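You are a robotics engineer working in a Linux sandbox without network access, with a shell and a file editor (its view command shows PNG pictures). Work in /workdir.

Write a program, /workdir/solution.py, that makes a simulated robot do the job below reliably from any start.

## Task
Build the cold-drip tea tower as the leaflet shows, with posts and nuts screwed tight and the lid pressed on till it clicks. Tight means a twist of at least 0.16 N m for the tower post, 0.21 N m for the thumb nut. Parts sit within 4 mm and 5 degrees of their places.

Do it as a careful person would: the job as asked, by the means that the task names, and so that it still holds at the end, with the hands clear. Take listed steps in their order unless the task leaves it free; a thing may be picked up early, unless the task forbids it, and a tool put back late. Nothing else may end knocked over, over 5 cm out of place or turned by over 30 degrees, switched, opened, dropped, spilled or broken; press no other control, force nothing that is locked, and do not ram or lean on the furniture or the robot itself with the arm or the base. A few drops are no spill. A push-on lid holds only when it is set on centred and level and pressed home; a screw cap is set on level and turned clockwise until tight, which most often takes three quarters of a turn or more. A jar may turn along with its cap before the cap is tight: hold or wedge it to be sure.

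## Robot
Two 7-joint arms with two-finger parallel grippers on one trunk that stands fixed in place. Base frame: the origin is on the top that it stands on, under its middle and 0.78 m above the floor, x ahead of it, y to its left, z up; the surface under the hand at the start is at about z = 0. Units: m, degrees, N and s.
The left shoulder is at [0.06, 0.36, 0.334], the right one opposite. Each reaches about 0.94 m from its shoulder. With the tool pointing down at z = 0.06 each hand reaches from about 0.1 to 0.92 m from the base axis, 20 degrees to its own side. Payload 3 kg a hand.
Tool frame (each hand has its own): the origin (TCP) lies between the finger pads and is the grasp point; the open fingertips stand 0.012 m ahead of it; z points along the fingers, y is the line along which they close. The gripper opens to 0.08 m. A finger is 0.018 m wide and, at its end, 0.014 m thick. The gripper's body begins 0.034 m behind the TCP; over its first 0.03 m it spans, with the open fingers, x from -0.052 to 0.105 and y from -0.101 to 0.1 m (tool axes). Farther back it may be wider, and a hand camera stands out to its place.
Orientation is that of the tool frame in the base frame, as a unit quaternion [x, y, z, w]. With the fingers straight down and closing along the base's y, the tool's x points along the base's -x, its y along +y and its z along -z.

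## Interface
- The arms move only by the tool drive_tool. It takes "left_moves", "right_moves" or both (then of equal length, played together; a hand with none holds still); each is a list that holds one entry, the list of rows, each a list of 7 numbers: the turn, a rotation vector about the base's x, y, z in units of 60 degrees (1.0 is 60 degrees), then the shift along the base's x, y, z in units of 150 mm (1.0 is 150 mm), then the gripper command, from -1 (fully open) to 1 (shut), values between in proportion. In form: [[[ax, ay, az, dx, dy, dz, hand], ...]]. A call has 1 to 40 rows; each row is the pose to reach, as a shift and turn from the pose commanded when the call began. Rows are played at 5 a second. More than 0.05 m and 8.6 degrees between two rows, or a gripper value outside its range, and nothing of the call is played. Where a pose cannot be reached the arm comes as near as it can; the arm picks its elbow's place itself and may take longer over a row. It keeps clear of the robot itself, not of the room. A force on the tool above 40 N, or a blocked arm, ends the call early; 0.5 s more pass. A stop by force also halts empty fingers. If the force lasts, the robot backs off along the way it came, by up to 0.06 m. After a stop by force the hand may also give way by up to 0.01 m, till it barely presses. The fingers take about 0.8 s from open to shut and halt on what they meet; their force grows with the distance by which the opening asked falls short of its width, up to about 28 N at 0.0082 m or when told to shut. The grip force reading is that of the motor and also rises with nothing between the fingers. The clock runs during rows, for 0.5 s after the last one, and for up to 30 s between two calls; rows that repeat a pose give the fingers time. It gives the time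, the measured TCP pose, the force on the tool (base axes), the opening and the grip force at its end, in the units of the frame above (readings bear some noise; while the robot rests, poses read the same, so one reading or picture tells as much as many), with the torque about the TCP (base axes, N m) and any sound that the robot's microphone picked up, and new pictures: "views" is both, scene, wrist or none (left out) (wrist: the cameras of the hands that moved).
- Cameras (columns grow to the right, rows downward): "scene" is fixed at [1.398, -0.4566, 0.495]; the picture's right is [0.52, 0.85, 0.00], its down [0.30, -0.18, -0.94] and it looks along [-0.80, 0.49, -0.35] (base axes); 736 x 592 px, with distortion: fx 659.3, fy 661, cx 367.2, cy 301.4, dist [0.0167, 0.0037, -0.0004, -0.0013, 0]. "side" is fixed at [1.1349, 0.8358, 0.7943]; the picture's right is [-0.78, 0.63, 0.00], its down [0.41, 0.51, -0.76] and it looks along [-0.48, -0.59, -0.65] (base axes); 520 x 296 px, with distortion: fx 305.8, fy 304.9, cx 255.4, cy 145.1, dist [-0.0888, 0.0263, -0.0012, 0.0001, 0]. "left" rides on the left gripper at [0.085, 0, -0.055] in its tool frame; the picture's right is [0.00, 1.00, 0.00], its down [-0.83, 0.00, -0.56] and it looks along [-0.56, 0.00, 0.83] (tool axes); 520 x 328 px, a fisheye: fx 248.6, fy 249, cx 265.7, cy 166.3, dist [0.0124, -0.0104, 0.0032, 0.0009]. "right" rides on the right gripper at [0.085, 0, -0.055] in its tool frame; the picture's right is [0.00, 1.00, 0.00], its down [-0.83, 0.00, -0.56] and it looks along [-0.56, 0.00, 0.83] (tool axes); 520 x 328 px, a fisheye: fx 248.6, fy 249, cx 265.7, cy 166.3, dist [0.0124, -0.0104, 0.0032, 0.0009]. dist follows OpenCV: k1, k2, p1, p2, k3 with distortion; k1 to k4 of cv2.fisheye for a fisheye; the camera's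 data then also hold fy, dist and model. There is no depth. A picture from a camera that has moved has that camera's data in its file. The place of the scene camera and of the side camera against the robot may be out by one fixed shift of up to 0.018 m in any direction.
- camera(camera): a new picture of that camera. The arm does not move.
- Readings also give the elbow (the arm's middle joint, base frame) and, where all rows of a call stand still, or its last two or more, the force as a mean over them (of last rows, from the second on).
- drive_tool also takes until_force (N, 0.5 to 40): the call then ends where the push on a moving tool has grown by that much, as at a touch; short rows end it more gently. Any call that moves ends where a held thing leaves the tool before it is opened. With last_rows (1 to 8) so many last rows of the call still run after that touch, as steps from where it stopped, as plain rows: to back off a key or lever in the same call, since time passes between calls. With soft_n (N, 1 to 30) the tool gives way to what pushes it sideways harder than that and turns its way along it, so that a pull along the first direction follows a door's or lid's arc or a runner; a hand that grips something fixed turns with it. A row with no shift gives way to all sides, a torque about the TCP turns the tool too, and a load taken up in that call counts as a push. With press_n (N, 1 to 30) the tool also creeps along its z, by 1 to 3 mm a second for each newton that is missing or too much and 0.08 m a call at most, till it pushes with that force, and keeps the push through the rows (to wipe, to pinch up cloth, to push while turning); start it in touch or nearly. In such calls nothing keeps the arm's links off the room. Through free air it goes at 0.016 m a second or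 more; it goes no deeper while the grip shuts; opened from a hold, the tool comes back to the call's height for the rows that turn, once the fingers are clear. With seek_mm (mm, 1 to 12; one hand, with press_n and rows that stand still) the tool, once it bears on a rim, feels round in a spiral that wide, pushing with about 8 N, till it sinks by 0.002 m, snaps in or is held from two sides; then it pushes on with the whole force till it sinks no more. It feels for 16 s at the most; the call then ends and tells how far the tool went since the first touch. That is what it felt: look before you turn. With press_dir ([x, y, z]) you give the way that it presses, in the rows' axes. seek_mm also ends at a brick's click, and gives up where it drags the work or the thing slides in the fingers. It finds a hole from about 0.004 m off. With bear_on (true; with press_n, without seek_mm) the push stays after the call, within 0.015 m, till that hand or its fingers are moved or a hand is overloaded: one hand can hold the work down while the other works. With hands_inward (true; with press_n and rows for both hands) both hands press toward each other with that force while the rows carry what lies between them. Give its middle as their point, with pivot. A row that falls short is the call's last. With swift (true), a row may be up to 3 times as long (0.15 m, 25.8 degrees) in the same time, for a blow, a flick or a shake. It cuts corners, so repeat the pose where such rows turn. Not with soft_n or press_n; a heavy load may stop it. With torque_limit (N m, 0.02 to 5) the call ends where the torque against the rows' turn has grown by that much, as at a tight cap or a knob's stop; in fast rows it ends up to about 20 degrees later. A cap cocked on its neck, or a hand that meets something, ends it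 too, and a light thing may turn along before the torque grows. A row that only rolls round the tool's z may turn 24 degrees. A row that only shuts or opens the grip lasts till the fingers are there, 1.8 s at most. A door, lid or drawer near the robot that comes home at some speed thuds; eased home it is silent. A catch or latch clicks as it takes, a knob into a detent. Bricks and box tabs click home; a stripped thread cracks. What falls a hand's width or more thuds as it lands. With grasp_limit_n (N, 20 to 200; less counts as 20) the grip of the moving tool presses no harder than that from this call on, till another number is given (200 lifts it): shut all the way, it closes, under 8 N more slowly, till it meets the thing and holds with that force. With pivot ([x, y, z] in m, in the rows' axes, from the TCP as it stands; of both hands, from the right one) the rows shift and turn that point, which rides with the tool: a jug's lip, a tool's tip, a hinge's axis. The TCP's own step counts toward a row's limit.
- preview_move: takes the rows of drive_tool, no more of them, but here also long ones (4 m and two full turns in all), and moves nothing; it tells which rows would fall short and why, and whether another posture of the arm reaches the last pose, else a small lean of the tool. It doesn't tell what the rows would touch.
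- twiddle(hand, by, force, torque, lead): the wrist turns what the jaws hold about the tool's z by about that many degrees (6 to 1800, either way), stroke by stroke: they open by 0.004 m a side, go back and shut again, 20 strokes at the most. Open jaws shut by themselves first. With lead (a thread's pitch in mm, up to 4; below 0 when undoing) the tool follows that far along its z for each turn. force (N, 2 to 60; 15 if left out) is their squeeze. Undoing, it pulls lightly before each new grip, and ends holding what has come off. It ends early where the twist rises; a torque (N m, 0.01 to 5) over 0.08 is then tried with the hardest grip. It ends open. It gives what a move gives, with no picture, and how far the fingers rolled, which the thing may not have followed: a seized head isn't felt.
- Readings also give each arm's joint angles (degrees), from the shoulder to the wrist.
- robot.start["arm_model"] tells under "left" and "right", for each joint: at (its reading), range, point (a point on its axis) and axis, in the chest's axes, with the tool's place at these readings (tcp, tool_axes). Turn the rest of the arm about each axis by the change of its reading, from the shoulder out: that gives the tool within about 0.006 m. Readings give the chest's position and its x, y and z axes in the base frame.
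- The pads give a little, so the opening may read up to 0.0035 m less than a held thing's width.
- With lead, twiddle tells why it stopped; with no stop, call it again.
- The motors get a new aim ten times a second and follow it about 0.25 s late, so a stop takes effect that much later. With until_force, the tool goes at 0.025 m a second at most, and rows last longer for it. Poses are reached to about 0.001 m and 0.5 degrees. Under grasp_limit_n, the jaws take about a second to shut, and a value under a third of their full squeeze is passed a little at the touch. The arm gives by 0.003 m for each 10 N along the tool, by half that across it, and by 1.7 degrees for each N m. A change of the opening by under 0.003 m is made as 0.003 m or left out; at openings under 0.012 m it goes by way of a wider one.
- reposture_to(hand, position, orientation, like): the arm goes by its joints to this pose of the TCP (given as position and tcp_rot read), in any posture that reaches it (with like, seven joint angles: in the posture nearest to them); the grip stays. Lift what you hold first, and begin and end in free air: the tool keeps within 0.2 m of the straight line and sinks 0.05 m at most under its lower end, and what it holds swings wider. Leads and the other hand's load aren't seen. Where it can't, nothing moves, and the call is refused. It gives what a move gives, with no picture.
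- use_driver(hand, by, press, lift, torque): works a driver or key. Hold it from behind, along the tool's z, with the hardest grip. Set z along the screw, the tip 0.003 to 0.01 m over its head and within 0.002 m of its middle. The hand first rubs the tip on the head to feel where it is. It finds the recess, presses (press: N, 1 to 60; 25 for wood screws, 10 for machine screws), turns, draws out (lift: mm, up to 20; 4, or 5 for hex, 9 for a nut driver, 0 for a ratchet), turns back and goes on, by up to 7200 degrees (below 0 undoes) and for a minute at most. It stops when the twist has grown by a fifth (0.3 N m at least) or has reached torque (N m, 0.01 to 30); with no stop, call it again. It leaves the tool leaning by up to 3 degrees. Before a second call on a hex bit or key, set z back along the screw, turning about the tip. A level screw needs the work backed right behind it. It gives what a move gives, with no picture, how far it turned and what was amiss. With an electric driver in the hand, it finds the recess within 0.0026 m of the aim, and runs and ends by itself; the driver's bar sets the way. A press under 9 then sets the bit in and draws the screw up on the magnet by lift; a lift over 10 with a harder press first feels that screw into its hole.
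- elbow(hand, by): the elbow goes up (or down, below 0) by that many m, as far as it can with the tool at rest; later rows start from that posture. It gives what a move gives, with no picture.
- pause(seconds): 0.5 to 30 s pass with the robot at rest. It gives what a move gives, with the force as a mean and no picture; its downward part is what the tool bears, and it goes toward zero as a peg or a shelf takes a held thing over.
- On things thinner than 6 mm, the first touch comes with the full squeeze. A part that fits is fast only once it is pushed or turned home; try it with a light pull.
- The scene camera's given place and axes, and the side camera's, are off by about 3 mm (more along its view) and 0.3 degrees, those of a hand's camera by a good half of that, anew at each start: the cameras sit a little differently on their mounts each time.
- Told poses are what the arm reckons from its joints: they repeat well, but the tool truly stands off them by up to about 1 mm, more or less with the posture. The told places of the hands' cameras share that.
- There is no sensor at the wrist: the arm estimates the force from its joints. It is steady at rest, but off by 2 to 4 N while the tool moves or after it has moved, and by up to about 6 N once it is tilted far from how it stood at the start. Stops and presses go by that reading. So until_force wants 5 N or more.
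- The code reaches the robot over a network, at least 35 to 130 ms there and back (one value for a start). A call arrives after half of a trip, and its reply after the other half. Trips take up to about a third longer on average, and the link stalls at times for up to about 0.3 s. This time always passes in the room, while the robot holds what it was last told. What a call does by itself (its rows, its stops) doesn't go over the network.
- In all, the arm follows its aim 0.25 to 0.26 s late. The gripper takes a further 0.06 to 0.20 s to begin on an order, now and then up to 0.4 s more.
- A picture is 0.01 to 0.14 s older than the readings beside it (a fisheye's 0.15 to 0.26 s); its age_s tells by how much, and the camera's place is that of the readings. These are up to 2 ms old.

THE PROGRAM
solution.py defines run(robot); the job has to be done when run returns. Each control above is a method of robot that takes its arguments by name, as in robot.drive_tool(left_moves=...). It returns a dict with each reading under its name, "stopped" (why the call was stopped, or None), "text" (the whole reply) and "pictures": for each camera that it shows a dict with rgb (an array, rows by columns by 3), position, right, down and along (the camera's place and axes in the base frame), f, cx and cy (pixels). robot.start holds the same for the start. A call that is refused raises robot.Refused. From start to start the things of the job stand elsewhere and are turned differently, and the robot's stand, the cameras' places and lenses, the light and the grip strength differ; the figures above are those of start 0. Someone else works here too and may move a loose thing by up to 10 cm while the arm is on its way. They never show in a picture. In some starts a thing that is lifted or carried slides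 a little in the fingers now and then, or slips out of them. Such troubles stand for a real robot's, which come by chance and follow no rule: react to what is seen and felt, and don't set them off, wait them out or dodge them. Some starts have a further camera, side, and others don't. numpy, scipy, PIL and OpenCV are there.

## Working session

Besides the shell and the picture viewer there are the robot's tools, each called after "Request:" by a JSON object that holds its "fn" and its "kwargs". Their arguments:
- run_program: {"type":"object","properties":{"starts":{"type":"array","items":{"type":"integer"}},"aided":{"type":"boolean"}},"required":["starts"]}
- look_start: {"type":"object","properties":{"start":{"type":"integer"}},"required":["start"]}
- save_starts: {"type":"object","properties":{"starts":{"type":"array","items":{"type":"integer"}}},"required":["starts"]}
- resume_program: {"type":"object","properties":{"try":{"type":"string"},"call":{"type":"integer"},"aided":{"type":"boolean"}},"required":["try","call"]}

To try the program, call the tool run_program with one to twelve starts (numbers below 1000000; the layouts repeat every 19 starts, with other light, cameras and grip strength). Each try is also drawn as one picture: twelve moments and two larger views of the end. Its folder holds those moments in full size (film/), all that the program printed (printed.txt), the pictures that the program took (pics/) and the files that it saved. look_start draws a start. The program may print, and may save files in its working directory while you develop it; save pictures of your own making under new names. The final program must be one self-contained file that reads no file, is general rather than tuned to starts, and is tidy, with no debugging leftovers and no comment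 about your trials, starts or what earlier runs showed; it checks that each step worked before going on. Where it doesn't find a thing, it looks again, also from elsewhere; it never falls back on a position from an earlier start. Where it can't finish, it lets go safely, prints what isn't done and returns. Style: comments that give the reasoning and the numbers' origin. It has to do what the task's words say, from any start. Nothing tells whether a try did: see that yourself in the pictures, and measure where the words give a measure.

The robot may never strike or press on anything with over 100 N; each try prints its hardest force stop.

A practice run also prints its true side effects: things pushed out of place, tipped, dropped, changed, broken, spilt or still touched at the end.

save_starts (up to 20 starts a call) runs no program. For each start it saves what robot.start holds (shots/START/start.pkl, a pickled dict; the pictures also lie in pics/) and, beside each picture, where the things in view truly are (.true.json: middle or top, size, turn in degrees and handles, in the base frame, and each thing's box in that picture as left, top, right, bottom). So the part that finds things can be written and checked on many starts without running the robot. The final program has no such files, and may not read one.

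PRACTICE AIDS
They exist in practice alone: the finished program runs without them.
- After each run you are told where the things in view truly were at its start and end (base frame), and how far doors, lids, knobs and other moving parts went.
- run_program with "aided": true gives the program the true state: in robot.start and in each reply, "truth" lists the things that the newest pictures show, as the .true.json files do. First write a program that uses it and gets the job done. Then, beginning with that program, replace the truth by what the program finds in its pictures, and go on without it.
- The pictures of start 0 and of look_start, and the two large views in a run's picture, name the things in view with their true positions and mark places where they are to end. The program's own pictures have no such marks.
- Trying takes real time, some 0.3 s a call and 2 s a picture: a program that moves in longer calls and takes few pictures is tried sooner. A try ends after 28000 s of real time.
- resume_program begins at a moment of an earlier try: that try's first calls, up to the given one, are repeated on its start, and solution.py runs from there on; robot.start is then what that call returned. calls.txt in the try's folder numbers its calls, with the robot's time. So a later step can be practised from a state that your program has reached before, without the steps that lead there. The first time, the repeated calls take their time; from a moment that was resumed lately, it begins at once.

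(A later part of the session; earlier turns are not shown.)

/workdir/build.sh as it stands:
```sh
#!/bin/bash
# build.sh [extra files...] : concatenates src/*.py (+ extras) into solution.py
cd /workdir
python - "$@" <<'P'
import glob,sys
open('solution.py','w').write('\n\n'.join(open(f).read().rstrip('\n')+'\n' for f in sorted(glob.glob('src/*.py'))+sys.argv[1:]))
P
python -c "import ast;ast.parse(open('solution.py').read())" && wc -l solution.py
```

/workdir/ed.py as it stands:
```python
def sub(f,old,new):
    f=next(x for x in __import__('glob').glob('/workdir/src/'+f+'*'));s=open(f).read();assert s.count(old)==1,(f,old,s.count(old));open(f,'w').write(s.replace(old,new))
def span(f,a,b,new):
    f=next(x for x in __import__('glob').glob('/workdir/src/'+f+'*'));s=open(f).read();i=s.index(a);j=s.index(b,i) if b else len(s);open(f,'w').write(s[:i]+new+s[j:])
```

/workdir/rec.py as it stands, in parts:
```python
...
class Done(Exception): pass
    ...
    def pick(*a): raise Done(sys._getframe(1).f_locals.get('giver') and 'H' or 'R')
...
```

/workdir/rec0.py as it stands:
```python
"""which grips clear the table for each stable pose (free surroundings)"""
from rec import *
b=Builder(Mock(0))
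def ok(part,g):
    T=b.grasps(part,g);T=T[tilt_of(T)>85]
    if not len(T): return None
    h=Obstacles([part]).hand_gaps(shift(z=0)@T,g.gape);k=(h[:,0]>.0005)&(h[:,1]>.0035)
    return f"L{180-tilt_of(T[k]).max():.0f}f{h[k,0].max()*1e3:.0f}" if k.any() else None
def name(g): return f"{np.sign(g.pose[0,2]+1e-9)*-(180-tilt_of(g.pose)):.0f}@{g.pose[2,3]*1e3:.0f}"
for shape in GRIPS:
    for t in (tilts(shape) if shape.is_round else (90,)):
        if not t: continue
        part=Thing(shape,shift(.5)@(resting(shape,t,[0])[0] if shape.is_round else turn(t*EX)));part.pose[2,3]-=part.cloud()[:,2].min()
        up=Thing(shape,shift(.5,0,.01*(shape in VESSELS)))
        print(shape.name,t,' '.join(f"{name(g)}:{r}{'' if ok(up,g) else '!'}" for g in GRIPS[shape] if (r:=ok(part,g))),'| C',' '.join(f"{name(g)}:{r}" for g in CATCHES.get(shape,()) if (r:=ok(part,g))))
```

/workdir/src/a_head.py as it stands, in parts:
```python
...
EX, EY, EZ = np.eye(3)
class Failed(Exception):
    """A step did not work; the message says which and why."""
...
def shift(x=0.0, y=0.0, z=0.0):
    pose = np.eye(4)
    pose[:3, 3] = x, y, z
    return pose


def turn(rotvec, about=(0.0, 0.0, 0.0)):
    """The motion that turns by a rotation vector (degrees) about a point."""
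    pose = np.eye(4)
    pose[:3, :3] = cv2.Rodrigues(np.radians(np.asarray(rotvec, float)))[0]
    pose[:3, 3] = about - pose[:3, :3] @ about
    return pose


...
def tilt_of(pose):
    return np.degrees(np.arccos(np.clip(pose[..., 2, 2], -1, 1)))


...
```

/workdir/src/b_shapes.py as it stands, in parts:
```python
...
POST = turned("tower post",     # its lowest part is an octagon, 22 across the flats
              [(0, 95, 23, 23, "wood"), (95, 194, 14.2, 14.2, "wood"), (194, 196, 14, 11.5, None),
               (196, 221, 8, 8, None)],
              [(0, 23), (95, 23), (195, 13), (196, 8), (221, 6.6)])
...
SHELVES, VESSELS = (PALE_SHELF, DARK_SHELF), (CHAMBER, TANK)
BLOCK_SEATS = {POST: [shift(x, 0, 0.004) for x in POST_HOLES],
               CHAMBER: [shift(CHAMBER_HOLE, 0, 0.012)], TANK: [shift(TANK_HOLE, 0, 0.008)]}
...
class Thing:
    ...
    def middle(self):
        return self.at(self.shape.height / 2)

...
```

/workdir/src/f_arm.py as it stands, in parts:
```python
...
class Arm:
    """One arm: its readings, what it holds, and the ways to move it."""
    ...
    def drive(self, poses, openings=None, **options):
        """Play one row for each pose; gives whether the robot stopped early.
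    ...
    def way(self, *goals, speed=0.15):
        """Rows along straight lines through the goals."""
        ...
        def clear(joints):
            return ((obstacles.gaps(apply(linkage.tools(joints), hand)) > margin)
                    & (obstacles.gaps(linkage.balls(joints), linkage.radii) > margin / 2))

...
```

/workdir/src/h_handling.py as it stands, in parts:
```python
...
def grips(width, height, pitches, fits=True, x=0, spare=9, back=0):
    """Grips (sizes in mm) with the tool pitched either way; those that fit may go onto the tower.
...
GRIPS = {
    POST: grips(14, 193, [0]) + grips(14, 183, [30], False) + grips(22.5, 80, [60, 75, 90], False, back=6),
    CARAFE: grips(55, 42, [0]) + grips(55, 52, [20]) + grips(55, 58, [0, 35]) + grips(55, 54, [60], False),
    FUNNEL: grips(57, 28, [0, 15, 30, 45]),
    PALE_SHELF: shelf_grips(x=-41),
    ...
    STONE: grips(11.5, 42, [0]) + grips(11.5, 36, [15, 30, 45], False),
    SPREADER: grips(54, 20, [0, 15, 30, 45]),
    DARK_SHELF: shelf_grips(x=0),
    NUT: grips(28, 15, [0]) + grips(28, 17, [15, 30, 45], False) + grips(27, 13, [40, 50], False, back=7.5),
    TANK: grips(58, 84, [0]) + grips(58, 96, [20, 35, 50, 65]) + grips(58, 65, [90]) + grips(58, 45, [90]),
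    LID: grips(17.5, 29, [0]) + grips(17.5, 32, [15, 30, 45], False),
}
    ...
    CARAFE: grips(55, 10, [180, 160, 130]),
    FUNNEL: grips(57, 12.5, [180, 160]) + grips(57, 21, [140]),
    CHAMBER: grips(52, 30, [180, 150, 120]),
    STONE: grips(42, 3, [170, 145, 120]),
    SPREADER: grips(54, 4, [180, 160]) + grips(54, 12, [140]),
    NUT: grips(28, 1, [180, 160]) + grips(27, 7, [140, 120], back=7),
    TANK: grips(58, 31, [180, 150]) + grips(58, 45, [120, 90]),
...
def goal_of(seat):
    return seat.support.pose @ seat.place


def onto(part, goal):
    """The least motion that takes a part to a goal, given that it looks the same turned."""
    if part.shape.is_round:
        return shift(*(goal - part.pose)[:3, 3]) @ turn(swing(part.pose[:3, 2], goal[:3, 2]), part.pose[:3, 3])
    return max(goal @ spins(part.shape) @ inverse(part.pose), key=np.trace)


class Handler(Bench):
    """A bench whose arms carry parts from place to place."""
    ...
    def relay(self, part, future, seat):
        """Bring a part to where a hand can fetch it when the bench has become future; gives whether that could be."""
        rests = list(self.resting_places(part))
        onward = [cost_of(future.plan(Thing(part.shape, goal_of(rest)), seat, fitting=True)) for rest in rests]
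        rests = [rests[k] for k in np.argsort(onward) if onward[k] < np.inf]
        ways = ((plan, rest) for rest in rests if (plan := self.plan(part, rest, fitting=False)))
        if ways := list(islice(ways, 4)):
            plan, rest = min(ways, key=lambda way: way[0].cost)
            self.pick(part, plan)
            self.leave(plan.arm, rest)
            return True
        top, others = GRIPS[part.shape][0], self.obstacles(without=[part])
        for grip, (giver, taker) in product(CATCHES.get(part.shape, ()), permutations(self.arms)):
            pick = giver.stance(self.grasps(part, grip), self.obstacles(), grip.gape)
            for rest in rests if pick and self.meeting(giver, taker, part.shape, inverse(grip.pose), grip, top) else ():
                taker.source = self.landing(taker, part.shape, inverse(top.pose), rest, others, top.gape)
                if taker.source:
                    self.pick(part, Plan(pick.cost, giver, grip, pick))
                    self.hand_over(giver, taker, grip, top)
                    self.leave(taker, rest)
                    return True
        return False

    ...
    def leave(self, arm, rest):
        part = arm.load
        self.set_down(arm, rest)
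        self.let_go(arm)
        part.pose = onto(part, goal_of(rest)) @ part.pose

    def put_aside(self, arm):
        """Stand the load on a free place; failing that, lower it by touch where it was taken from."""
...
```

```bash
cd /workdir && python3 - <<'E'
from ed import *
sub('h_','''    POST: grips(14, 193, [0]) + grips(14, 183, [30], False) + grips(22.5, 80, [60, 75, 90], False, back=6),''',
'''    POST: (grips(14, 193, [0]) + grips(14, 183, [30], False) + grips(22.5, 80, [60, 75, 90], False, back=6)
           + [grip for height in (115, 150, 180) for grip in grips(14, height, [55, 70, 90], False, back=7)]),''')
sub('h_','grips(27, 13, [40, 50], False, back=7.5),','grips(27, 10, [40, 55, 70], False, back=6.5),')
sub('h_','NUT: grips(28, 1, [180, 160]) + grips(27, 7, [140, 120], back=7),','NUT: grips(28, 1, [180]) + grips(28, -2, [160, 140]) + grips(27, 7, [140], back=7),')
sub('h_','FUNNEL: grips(57, 12.5, [180, 160]) + grips(57, 21, [140]),','FUNNEL: grips(57, 12.5, [180]) + grips(57, 10, [160, 140]) + grips(57, 21, [140, 120]),')
sub('h_','SPREADER: grips(54, 4, [180, 160]) + grips(54, 12, [140]),','SPREADER: grips(54, 4, [180]) + grips(54, 1, [160, 140]) + grips(54, 12, [140, 120]),')
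sub('h_','FUNNEL: grips(57, 28, [0, 15, 30, 45]),','FUNNEL: grips(57, 28, [0, 15, 30, 45]) + grips(57, 22, [60, 75], False),')
sub('h_','SPREADER: grips(54, 20, [0, 15, 30, 45]),','SPREADER: grips(54, 20, [0, 15, 30, 45]) + grips(54, 13, [60, 75], False),')
sub('h_','grips(55, 54, [60], False),','grips(55, 54, [60, 80], False),')
sub('h_','LID: grips(17.5, 29, [0]) + grips(17.5, 32, [15, 30, 45], False),','LID: grips(17.5, 29, [0]) + grips(17.5, 32, [15, 30, 45], False) + grips(58, 12, [45, 70], False),')
sub('h_','''        ways = ((plan, rest) for rest in rests if (plan := self.plan(part, rest, fitting=False)))
        if ways := list(islice(ways, 4)):
            plan, rest = min(ways, key=lambda way: way[0].cost)
            self.pick(part, plan)
            self.leave(plan.arm, rest)
            return True
''','''        for choice in (rests, tipped(part, rests[:8])):
            ways = ((plan, rest) for rest in choice if (plan := self.plan(part, rest, fitting=False)))
            if ways := list(islice(ways, 4)):
                plan, rest = min(ways, key=lambda way: way[0].cost)
                self.pick(part, plan)
                self.leave(plan.arm, rest)
                return True
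''')
sub('h_','''def onto(part, goal):''','''def tipped(part, rests):
    """Seats on the edge of its foot for a part that lies on its side.

    So near the table a hand cannot swing through a right angle, but a squat part rights itself from 40 degrees.
    """
    if part.shape in (*BLOCK_SEATS, *SHELVES) or tilt_of(part.pose) < 30:
        return []
    lean = turn(28 * EY, part.shape.drums[0].r_low * EX)
    return [rest._replace(place=turn(yaw * EZ) @ lean) for rest in rests for yaw in range(0, 360, 60)]


def onto(part, goal):''')
sub('h_','''        part.pose = onto(part, goal_of(rest)) @ part.pose

    def put_aside''','''        goal = goal_of(rest) if tilt_of(rest.place) < 1 else rest.support.pose
        part.pose = onto(part, goal) @ part.pose

    def put_aside''')
E
python3 rec0.py | grep 'post 90\|nut\|r 180\|l 180' | cut -c1-330; N=6 timeout 560 python3 rec.py post nut | grep -v 'post 180'
```

```text
tower post 90 -60@83:L30f2 75@82:L15f3 -75@82:L15f3! 90@80:L0f5 -90@80:L0f5! -55@119:L35f2 70@117:L20f4 -70@117:L20f4 90@115:L0f6 -90@115:L0f6! -55@154:L35f2 70@152:L20f4 -70@152:L20f4 90@150:L0f6 -90@150:L0f6 -55@184:L35f2 70@182:L20f4 -70@182:L20f4 90@180:L0f6 -90@180:L0f6 | C 90@80:L0f5 -90@80:L0f5 120@77:L30f2
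steel funnel 180  | C -180@12:L0f2 -180@12:L0f2 160@10:L20f2 -160@10:L20f2 -140@10:L40f2
leaf chamber 180  | C -180@30:L0f9 -180@30:L0f9 150@30:L30f9 -150@30:L30f9 -120@30:L60f9
drip spreader 180  | C -180@4:L0f2 -180@4:L0f2 160@1:L20f3 -160@1:L20f3 -140@1:L40f2
thumb nut 38 -0@15:L38f2 15@17:L23f4 -15@17:L23f4 30@17:L8f6 -30@17:L8f6! 45@17:L7f6 -45@17:L7f6! 40@15:L2f7! -40@15:L2f7! 55@14:L17f5! -55@14:L17f5! 70@12:L32f4! | C 
thumb nut 90 -40@15:L50f3! -55@14:L35f4! 70@12:L20f6! -70@12:L20f6! | C 140@2:L50f3
thumb nut 180  | C -180@1:L0f2 -180@1:L0f2 160@-2:L20f2 -160@-2:L20f2 -140@-2:L40f2
tower post 90 R[rests6 g0 c0 m0 0.64,-0.05 stone12 tank19]RRRR 76s
thumb nut 38 DDRRRD 33s
thumb nut 90 RR[rests8 g0 c0 m0 0.84,0.18 tank100 base164]H[rests8 g0 c0 m0 0.72,0.10 base64 post95]R 102s
thumb nut 180 HHHHHH 222s
```

```bash
cd /workdir && cat > chaos.py <<'E'
# ==== CHAOS: deliberate drops to practise recovery
RNG=[];FATE={};SEEN_PARTS=[]
def _drop(arm,tilt):
    r=RNG[0];lost,arm.load=arm.load,None;T=arm.tool;w=min(arm.opening+.008,.08)
    g=shift(*r.normal(0,.006,2),.004)@turn(r.choice([-1,1])*r.uniform(.3,1)*tilt*T[:3,1],T[:3,3])@T
    P=arm.way(g);arm.drive(P+[g,g]+P[::-1]+[T],[0]*len(P)+[w]*(len(P)+3))
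    print(f'#{SPY.n} CHAOS {lost.name} at {T[:3,3].round(3)}');raise Failed(f'the {lost.name} has slipped out of the {arm.side} hand')
_pk2=Handler.pick
def _chaospick(self,part,plan):
    if not RNG: RNG.append(np.random.default_rng(int(part.middle[0]*1e9)%10**6))
    FATE.clear();_pk2(self,part,plan);key=(part.name,len(self.tower))
    if sys._getframe(1).f_code.co_name=='fit_next' and key not in SEEN_PARTS:
        SEEN_PARTS.append(key);u=RNG[0].uniform()
        if u<.14: _drop(plan.arm,20)
        elif u<.36: FATE['share']=RNG[0].uniform(.2,1)
Handler.pick=_chaospick
_tp=Arm.take_posture
def _chaostp(self,joints,halvings=3):
    if self.load and 'share' in FATE:
        s=FATE.pop('share');_tp(self,self.joints+s*(joints-self.joints));_drop(self,12)
    _tp(self,joints,halvings)
Arm.take_posture=_chaostp
E
cat brief.sh; ./build.sh devhook.py chaos.py
```

```text
#!/bin/bash
# brief.sh 026: setbacks, examines, odd picks of each try
for d in runs/$1_*; do echo "== $d"; grep -v '^  #' $d/log.txt | grep -v ' survey \|PICK fit_next.*pitch0\|is built' | sed 's/ err\[.*//' | cut -c1-${2:-130}; grep heard $d/spy.txt | sed "s/^\(\S*\) \S* \([^ ]*\) .*'heard': '\([a-z ,]*\)'.*/\1 \2 \3/"; done
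2197 solution.py
```

Request:
{"fn": "run_program", "kwargs": {"starts": [95,96,97,98,100,101,102,104], "aided": true}}

```text
start 95: the program ran to its end; ended at 2100 s after 812 calls; force stops 0; side effects: tower chamber broken; picture: runs/030_start95/film.png
truly, at the start (base frame, m): tower base middle [0.569, 0.23, 0.017], turned 91.0 degrees; pale shelf middle [0.666, 0.594, 0.014], turned -83.0 degrees; dark shelf middle [0.545, 0.492, 0.018], turned 103.0 degrees; tea carafe middle [0.692, 0.027, 0.031], turned -177.0 degrees; steel funnel middle [0.667, -0.207, 0.014], turned -31.0 degrees; leaf chamber middle [0.588, 0.089, 0.027], turned -62.0 degrees; filter stone middle [0.513, -0.256, 0.019], turned -36.0 degrees; drip spreader middle [0.729, 0.145, 0.009], turned -107.0 degrees; water tank middle [0.43, 0.118, 0.052], turned 12.0 degrees; tower post middle [0.52, -0.16, 0.115], turned 90.0 degrees; thumb nut middle [0.713, 0.357, 0.008], turned 61.0 degrees; tower post middle [0.52, -0.105, 0.115], turned 90.0 degrees; thumb nut middle [0.683, 0.233, 0.008], turned -174.0 degrees; tank lid middle [0.713, -0.1, 0.016], turned 147.0 degrees; leaflet middle [0.344, -0.212, 0.133], turned 96.0 degrees; teapot lid middle [0.297, 0.332, 0.116], turned 150.0 degrees
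truly, at the end (base frame, m): tower base middle [0.57, 0.228, 0.017], turned 90.0 degrees; pale shelf middle [0.57, 0.228, 0.121], turned -90.0 degrees; dark shelf middle [0.544, 0.492, 0.018], turned 103.0 degrees; tea carafe middle [0.57, 0.228, 0.046], turned -170.0 degrees; steel funnel middle [0.57, 0.228, 0.075], turned 101.0 degrees; leaf chamber middle [-6.42, 4.167, -60.775], turned 61.0 degrees; filter stone middle [0.513, -0.256, 0.019], turned -36.0 degrees; drip spreader middle [0.729, 0.145, 0.009], turned -107.0 degrees; water tank middle [0.43, 0.118, 0.052], turned 12.0 degrees; tower post middle [0.571, 0.308, 0.131], turned -4.0 degrees; thumb nut middle [0.732, 0.455, 0.008], turned 59.0 degrees; tower post middle [0.57, 0.148, 0.131], turned -110.0 degrees; thumb nut middle [0.64, -0.04, 0.008], turned 48.0 degrees; tank lid middle [0.639, -0.122, 0.016], turned 161.0 degrees; tasting bowl middle [0.34, 0.69, 0.015], turned 90.0 degrees; tasting bowl middle [0.38, 0.54, 0.015], turned 90.0 degrees
real 3653 s amber is not where it was.
Not done: fit the leaf chamber, fit the filter stone, fit the drip spreader, fit the dark shelf, fit the thumb nut, fit the thumb nut, fit the water tank, fit the tank lid.

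start 96: the program ran to its end; ended at 2268 s after 1140 calls; force stops 0; side effects: none; picture: runs/030_start96/film.png
truly, at the start (base frame, m): tower base middle [0.507, 0.082, 0.017], turned 91.0 degrees; pale shelf middle [0.625, 0.354, 0.018], turned -91.0 degrees; dark shelf middle [0.473, 0.312, 0.014], turned 60.0 degrees; tea carafe middle [0.654, -0.069, 0.031], turned -161.0 degrees; steel funnel middle [0.565, -0.21, 0.014], turned 129.0 degrees; leaf chamber middle [0.47, -0.185, 0.048], turned 90.0 degrees; filter stone middle [0.606, -0.368, 0.019], turned -63.0 degrees; drip spreader middle [0.481, -0.445, 0.009], turned -84.0 degrees; water tank middle [0.574, -0.073, 0.029], turned 95.0 degrees; tower post middle [0.47, -0.31, 0.115], turned 90.0 degrees; thumb nut middle [0.625, 0.036, 0.008], turned 25.0 degrees; tower post middle [0.47, -0.255, 0.115], turned 90.0 degrees; thumb nut middle [0.711, -0.005, 0.008], turned -70.0 degrees; tank lid middle [0.68, -0.189, 0.016], turned 46.0 degrees; shelf rest middle [0.55, 0.37, 0.006], turned 90.0 degrees; linen napkin middle [0.594, -0.552, 0.016], its own corners [[0.579, -0.573, 0.001], [0.607, -0.482, 0.001], [0.553, -0.459, 0.024], [0.545, -0.682, 0.002]], 30% lying open
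truly, at the end (base frame, m): tower base middle [0.507, 0.081, 0.017], turned 91.0 degrees; pale shelf middle [0.507, 0.081, 0.121], turned -89.0 degrees; dark shelf middle [0.508, 0.08, 0.221], turned -89.0 degrees; tea carafe middle [0.508, 0.08, 0.046], turned 119.0 degrees; steel funnel middle [0.509, 0.08, 0.075], turned 29.0 degrees; leaf chamber middle [0.508, 0.082, 0.141], turned 154.0 degrees; filter stone middle [0.508, 0.08, 0.15], turned 15.0 degrees; drip spreader middle [0.509, 0.081, 0.179], turned -13.0 degrees; water tank middle [0.508, 0.081, 0.253], turned 104.0 degrees; tower post middle [0.506, 0.161, 0.131], turned -98.0 degrees; thumb nut middle [0.506, 0.161, 0.235], turned -171.0 degrees; tower post middle [0.508, 0.001, 0.131], turned -157.0 degrees; thumb nut middle [0.508, 0.001, 0.235], turned 69.0 degrees; tank lid middle [0.508, 0.081, 0.315], turned 55.0 degrees; tasting bowl middle [0.29, 0.54, 0.015], turned 90.0 degrees; leaflet middle [0.263, -0.356, 0.133], turned 101.0 degrees
real 3923 s 23 seen_in tower base m0.74/0.38 d[-0.1 -0.1  0.1] T0.0 err[ 0.7 -0.2  0.1] trueT0 
  #1138 v323 seen_in tank lid m0.72/0.19 d[-0.3 -0.1 -0.1] T0.4 err[-0.6 -0.5 -2.5] trueT0 
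The tea tower is built.

start 97: the program ran to its end; ended at 1284 s after 465 calls; force stops 0; side effects: none; picture: runs/030_start97/film.png
truly, at the start (base frame, m): tower base middle [0.651, 0.199, 0.017], turned 80.0 degrees; pale shelf middle [0.709, 0.554, 0.016], turned -78.0 degrees; dark shelf middle [0.575, 0.515, 0.018], turned 87.0 degrees; tea carafe middle [0.518, 0.112, 0.031], turned -98.0 degrees; steel funnel middle [0.698, -0.09, 0.014], turned 108.0 degrees; leaf chamber middle [0.692, -0.254, 0.036], turned 70.0 degrees; filter stone middle [0.676, -0.17, 0.019], turned 78.0 degrees; drip spreader middle [0.788, -0.185, 0.009], turned 1.0 degrees; water tank middle [0.565, 0.012, 0.06], turned 93.0 degrees; tower post middle [0.578, -0.202, 0.115], turned 93.0 degrees; thumb nut middle [0.704, 0.364, 0.008], turned -37.0 degrees; tower post middle [0.575, -0.147, 0.115], turned 93.0 degrees; thumb nut middle [0.765, 0.222, 0.008], turned 102.0 degrees; tank lid middle [0.678, -0.005, 0.016], turned -175.0 degrees; teapot lid middle [0.347, 0.281, 0.116], turned 150.0 degrees; parts block middle [0.571, -0.092, 0.017], turned 93.0 degrees
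truly, at the end (base frame, m): tower base middle [0.65, 0.197, 0.017], turned 79.0 degrees; pale shelf middle [0.709, 0.554, 0.016], turned -78.0 degrees; dark shelf middle [0.575, 0.515, 0.018], turned 87.0 degrees; tea carafe middle [0.518, 0.112, 0.031], turned -98.0 degrees; steel funnel middle [0.698, -0.09, 0.014], turned 108.0 degrees; leaf chamber middle [0.692, -0.254, 0.036], turned 70.0 degrees; filter stone middle [0.406, 0.077, 0.019], turned 75.0 degrees; drip spreader middle [0.788, -0.185, 0.009], turned 1.0 degrees; water tank middle [0.565, 0.012, 0.06], turned 93.0 degrees; tower post middle [0.614, 0.05, 0.022], turned 26.0 degrees; thumb nut middle [0.516, 0.318, 0.008], turned -113.0 degrees; tower post middle [0.634, 0.119, 0.131], turned -6.0 degrees; thumb nut middle [0.563, 0.36, 0.008], turned 8.0 degrees; tank lid middle [0.678, -0.004, 0.016], turned -176.0 degrees; tasting bowl middle [0.39, 0.64, 0.015], turned 90.0 degrees; tasting bowl middle [0.25, 0.55, 0.015], turned 90.0 degrees
real 3767 s he steel funnel, fit the pale shelf, fit the leaf chamber, fit the filter stone, fit the drip spreader, fit the dark shelf, fit the thumb nut, fit the thumb nut, fit the water tank, fit the tank lid.

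start 98: the program ran to its end; ended at 2838 s after 1336 calls; force stops 0; side effects: none; picture: runs/030_start98/film.png
truly, at the start (base frame, m): tower base middle [0.663, 0.073, 0.017], turned 91.0 degrees; pale shelf middle [0.768, 0.495, 0.006], turned 68.0 degrees; dark shelf middle [0.607, 0.411, 0.018], turned 97.0 degrees; tea carafe middle [0.73, -0.079, 0.031], turned 89.0 degrees; steel funnel middle [0.797, 0.05, 0.014], turned -143.0 degrees; leaf chamber middle [0.742, -0.355, 0.036], turned -3.0 degrees; filter stone middle [0.77, -0.172, 0.019], turned 108.0 degrees; drip spreader middle [0.83, -0.29, 0.009], turned -121.0 degrees; water tank middle [0.524, -0.071, 0.052], turned -12.0 degrees; tower post middle [0.621, -0.348, 0.115], turned 85.0 degrees; thumb nut middle [0.724, 0.218, 0.008], turned -117.0 degrees; tower post middle [0.626, -0.294, 0.115], turned 85.0 degrees; thumb nut middle [0.647, 0.242, 0.008], turned 170.0 degrees; tank lid middle [0.819, -0.086, 0.016], turned -127.0 degrees; teapot lid middle [0.397, 0.182, 0.116], turned 150.0 degrees; dark teapot middle [0.4, 0.18, 0.053], turned 150.0 degrees
truly, at the end (base frame, m): tower base middle [0.655, 0.062, 0.017], turned 92.0 degrees; pale shelf middle [0.655, 0.063, 0.121], turned 92.0 degrees; dark shelf middle [0.655, 0.062, 0.221], turned 92.0 degrees; tea carafe middle [0.655, 0.063, 0.046], turned 111.0 degrees; steel funnel middle [0.655, 0.062, 0.075], turned 156.0 degrees; leaf chamber middle [0.655, 0.063, 0.141], turned -5.0 degrees; filter stone middle [0.656, 0.062, 0.15], turned -157.0 degrees; drip spreader middle [0.656, 0.063, 0.179], turned 130.0 degrees; water tank middle [0.656, 0.063, 0.253], turned -6.0 degrees; tower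 post middle [0.652, 0.142, 0.131], turned 40.0 degrees; thumb nut middle [0.652, 0.142, 0.235], turned -88.0 degrees; tower post middle [0.658, -0.018, 0.131], turned 11.0 degrees; thumb nut middle [0.658, -0.018, 0.235], turned -154.0 degrees; tank lid middle [0.655, 0.063, 0.315], turned -132.0 degrees; tasting bowl middle [0.44, 0.54, 0.015], turned 90.0 degrees; tasting bowl middle [0.3, 0.45, 0.015], turned 90.0 degrees
real 5528 s  #1335 v392 seen_in tower base m0.74/0.41 d[0.6 1.9 0.5] T0.0 err[0.5 1.4 0.5] trueT0 
  #1335 v392 seen_in tank lid m0.75/0.22 d[0.2 0.4 0.8] T0.3 err[ 0.6  0.6 -1.2] trueT0 
The tea tower is built.

start 100: the program ran to its end; ended at 2270 s after 874 calls; force stops 0; side effects: none; picture: runs/030_start100/film.png
truly, at the start (base frame, m): tower base middle [0.634, 0.139, 0.017], turned 93.0 degrees; pale shelf middle [0.682, 0.44, 0.018], turned 58.0 degrees; dark shelf middle [0.606, 0.488, 0.018], turned 58.0 degrees; tea carafe middle [0.696, -0.049, 0.031], turned 7.0 degrees; steel funnel middle [0.707, -0.131, 0.014], turned 74.0 degrees; leaf chamber middle [0.473, 0.024, 0.036], turned 19.0 degrees; filter stone middle [0.656, -0.315, 0.019], turned -147.0 degrees; drip spreader middle [0.785, 0.103, 0.009], turned 122.0 degrees; water tank middle [0.565, -0.068, 0.06], turned 86.0 degrees; tower post middle [0.549, -0.283, 0.115], turned 86.0 degrees; thumb nut middle [0.592, 0.287, 0.008], turned 90.0 degrees; tower post middle [0.553, -0.228, 0.115], turned 86.0 degrees; thumb nut middle [0.799, 0.311, 0.008], turned -4.0 degrees; tank lid middle [0.768, -0.23, 0.016], turned -16.0 degrees; leaflet middle [0.371, -0.289, 0.133], turned 84.0 degrees; teapot lid middle [0.347, 0.232, 0.116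], turned 150.0 degrees
truly, at the end (base frame, m): tower base middle [0.633, 0.14, 0.017], turned 93.0 degrees; pale shelf middle [0.682, 0.44, 0.018], turned 58.0 degrees; dark shelf middle [0.606, 0.488, 0.018], turned 58.0 degrees; tea carafe middle [0.671, 0.113, 0.047], turned 58.0 degrees; steel funnel middle [0.599, 0.189, 0.034], turned 178.0 degrees; leaf chamber middle [0.473, 0.024, 0.036], turned 19.0 degrees; filter stone middle [0.656, -0.317, 0.019], turned -144.0 degrees; drip spreader middle [0.785, 0.103, 0.009], turned 122.0 degrees; water tank middle [0.565, -0.07, 0.06], turned 86.0 degrees; tower post middle [0.628, 0.219, 0.131], turned -152.0 degrees; thumb nut middle [0.561, 0.338, 0.008], turned 43.0 degrees; tower post middle [0.637, 0.06, 0.131], turned -124.0 degrees; thumb nut middle [0.759, 0.4, 0.008], turned 57.0 degrees; tank lid middle [0.381, 0.081, 0.016], turned 75.0 degrees; tasting bowl middle [0.39, 0.59, 0.015], turned 90.0 degrees; tasting bowl middle [0.25, 0.5, 0.015], turned 90.0 degrees
real 5076 s he steel funnel, fit the pale shelf, fit the leaf chamber, fit the filter stone, fit the drip spreader, fit the dark shelf, fit the thumb nut, fit the thumb nut, fit the water tank, fit the tank lid.

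start 101: the program ran to its end; ended at 1876 s after 782 calls; force stops 0; side effects: none; picture: runs/030_start101/film.png
truly, at the start (base frame, m): tower base middle [0.554, 0.209, 0.017], turned -91.0 degrees; pale shelf middle [0.745, 0.444, 0.017], turned -79.0 degrees; dark shelf middle [0.586, 0.452, 0.018], turned 50.0 degrees; tea carafe middle [0.716, 0.199, 0.031], turned -152.0 degrees; steel funnel middle [0.666, -0.241, 0.014], turned 69.0 degrees; leaf chamber middle [0.561, -0.079, 0.048], turned 94.0 degrees; filter stone middle [0.692, -0.089, 0.019], turned 63.0 degrees; drip spreader middle [0.755, 0.036, 0.009], turned -162.0 degrees; water tank middle [0.668, 0.047, 0.052], turned -94.0 degrees; tower post middle [0.571, -0.204, 0.115], turned 94.0 degrees; thumb nut middle [0.799, 0.17, 0.008], turned -13.0 degrees; tower post middle [0.567, -0.149, 0.115], turned 94.0 degrees; thumb nut middle [0.694, 0.293, 0.008], turned 88.0 degrees; tank lid middle [0.786, -0.135, 0.016], turned 48.0 degrees; teapot lid middle [0.347, 0.331, 0.116], turned 150.0 degrees; dark teapot middle [0.35, 0.33, 0.053], turned 150.0 degrees
truly, at the end (base frame, m): tower base middle [0.554, 0.207, 0.017], turned -94.0 degrees; pale shelf middle [0.554, 0.207, 0.121], turned -94.0 degrees; dark shelf middle [0.586, 0.452, 0.018], turned 50.0 degrees; tea carafe middle [0.553, 0.207, 0.046], turned 113.0 degrees; steel funnel middle [0.554, 0.207, 0.075], turned -147.0 degrees; leaf chamber middle [0.554, 0.207, 0.141], turned 20.0 degrees; filter stone middle [0.687, 0.161, 0.016], turned 139.0 degrees; drip spreader middle [0.755, 0.037, 0.009], turned -163.0 degrees; water tank middle [0.7, 0.138, 0.029], turned 25.0 degrees; tower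 post middle [0.56, 0.287, 0.131], turned -7.0 degrees; thumb nut middle [0.799, 0.17, 0.008], turned -13.0 degrees; tower post middle [0.548, 0.127, 0.131], turned 77.0 degrees; thumb nut middle [0.561, 0.557, 0.008], turned 93.0 degrees; tank lid middle [0.399, 0.158, 0.016], turned -153.0 degrees; tasting bowl middle [0.39, 0.69, 0.015], turned 90.0 degrees; tasting bowl middle [0.43, 0.54, 0.015], turned 90.0 degrees
real 3698 s L
Setback: the filter stone is not where it was.
Not done: fit the filter stone, fit the drip spreader, fit the dark shelf, fit the thumb nut, fit the thumb nut, fit the water tank, fit the tank lid.

start 102: the program ran to its end; ended at 1825 s after 806 calls; force stops 0; side effects: tower flask broken; picture: runs/030_start102/film.png
truly, at the start (base frame, m): tower base middle [0.6, 0.172, 0.017], turned 88.0 degrees; pale shelf middle [0.663, 0.522, 0.018], turned 102.0 degrees; dark shelf middle [0.585, 0.48, 0.018], turned 97.0 degrees; tea carafe middle [0.57, -0.307, 0.031], turned -108.0 degrees; steel funnel middle [0.435, 0.086, 0.014], turned -102.0 degrees; leaf chamber middle [0.736, -0.121, 0.036], turned 89.0 degrees; filter stone middle [0.726, -0.012, 0.019], turned -21.0 degrees; drip spreader middle [0.807, 0.006, 0.009], turned -18.0 degrees; water tank middle [0.738, 0.275, 0.052], turned -40.0 degrees; tower post middle [0.55, -0.203, 0.115], turned 85.0 degrees; thumb nut middle [0.636, 0.329, 0.008], turned 157.0 degrees; tower post middle [0.554, -0.148, 0.115], turned 85.0 degrees; thumb nut middle [0.706, 0.098, 0.008], turned -42.0 degrees; tank lid middle [0.782, -0.239, 0.016], turned 165.0 degrees; leaflet middle [0.372, -0.238, 0.133], turned 94.0 degrees; parts block middle [0.559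, -0.093, 0.017], turned 85.0 degrees
truly, at the end (base frame, m): tower base middle [0.603, 0.171, 0.017], turned 88.0 degrees; pale shelf middle [0.603, 0.172, 0.121], turned -92.0 degrees; dark shelf middle [0.731, 0.213, 0.006], turned 101.0 degrees; tea carafe middle [0.603, 0.172, 0.046], turned -156.0 degrees; steel funnel middle [0.602, 0.171, 0.075], turned -74.0 degrees; leaf chamber middle [0.603, 0.172, 0.141], turned -122.0 degrees; filter stone middle [0.603, 0.171, 0.15], turned 64.0 degrees; drip spreader middle [0.602, 0.172, 0.179], turned 139.0 degrees; water tank middle [-6.395, 5.164, -60.802], turned -167.0 degrees; tower post middle [0.6, 0.091, 0.131], turned 179.0 degrees; thumb nut middle [0.519, 0.36, 0.008], turned 106.0 degrees; tower post middle [0.605, 0.251, 0.131], turned -88.0 degrees; thumb nut middle [0.473, 0.02, 0.008], turned -133.0 degrees; tank lid middle [0.659, -0.044, 0.016], turned 180.0 degrees; tasting bowl middle [0.39, 0.64, 0.015], turned 90.0 degrees; tasting bowl middle [0.25, 0.55, 0.015], turned 90.0 degrees
real 3634 s d 77; bowl 73; nut 72; bowl 71; bowl 65
Setback: no hand can get the dark shelf to its place.
Not done: fit the dark shelf, fit the thumb nut, fit the thumb nut, fit the water tank, fit the tank lid.

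start 104: the program ran to its end; ended at 1656 s after 788 calls; force stops 0; side effects: none; picture: runs/030_start104/film.png
truly, at the start (base frame, m): tower base middle [0.531, 0.103, 0.017], turned 160.0 degrees; pale shelf middle [0.625, 0.397, 0.018], turned 73.0 degrees; dark shelf middle [0.509, 0.513, 0.013], turned 66.0 degrees; tea carafe middle [0.537, -0.065, 0.031], turned 86.0 degrees; steel funnel middle [0.611, -0.229, 0.014], turned 54.0 degrees; leaf chamber middle [0.447, -0.162, 0.048], turned 91.0 degrees; filter stone middle [0.635, -0.365, 0.019], turned 97.0 degrees; drip spreader middle [0.68, -0.09, 0.009], turned -40.0 degrees; water tank middle [0.445, -0.072, 0.06], turned 91.0 degrees; tower post middle [0.45, -0.287, 0.115], turned 91.0 degrees; thumb nut middle [0.541, 0.235, 0.008], turned 101.0 degrees; tower post middle [0.449, -0.232, 0.115], turned 91.0 degrees; thumb nut middle [0.695, 0.187, 0.008], turned 1.0 degrees; tank lid middle [0.716, -0.202, 0.016], turned 58.0 degrees; linen napkin middle [0.594, -0.552, 0.016], its own corners [[0.579, -0.573, 0.001], [0.607, -0.482, 0.001], [0.553, -0.459, 0.024], [0.545, -0.682, 0.002]], 30% lying open; teapot lid middle [0.247, 0.181, 0.116], turned 150.0 degrees
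truly, at the end (base frame, m): tower base middle [0.53, 0.102, 0.017], turned 159.0 degrees; pale shelf middle [0.625, 0.397, 0.018], turned 73.0 degrees; dark shelf middle [0.509, 0.513, 0.013], turned 66.0 degrees; tea carafe middle [0.53, 0.104, 0.048], turned 68.0 degrees; steel funnel middle [0.628, -0.166, 0.014], turned 4.0 degrees; leaf chamber middle [0.447, -0.162, 0.048], turned 91.0 degrees; filter stone middle [0.635, -0.365, 0.019], turned 97.0 degrees; drip spreader middle [0.68, -0.09, 0.009], turned -40.0 degrees; water tank middle [0.445, -0.072, 0.06], turned 91.0 degrees; tower post middle [0.604, 0.073, 0.131], turned -42.0 degrees; thumb nut middle [0.541, 0.235, 0.008], turned 101.0 degrees; tower post middle [0.455, 0.131, 0.131], turned -42.0 degrees; thumb nut middle [0.695, 0.187, 0.008], turned 1.0 degrees; tank lid middle [0.716, -0.202, 0.016], turned 58.0 degrees; tasting bowl middle [0.29, 0.54, 0.015], turned 90.0 degrees
real 3914 s he steel funnel, fit the pale shelf, fit the leaf chamber, fit the filter stone, fit the drip spreader, fit the dark shelf, fit the thumb nut, fit the thumb nut, fit the water tank, fit the tank lid.
```

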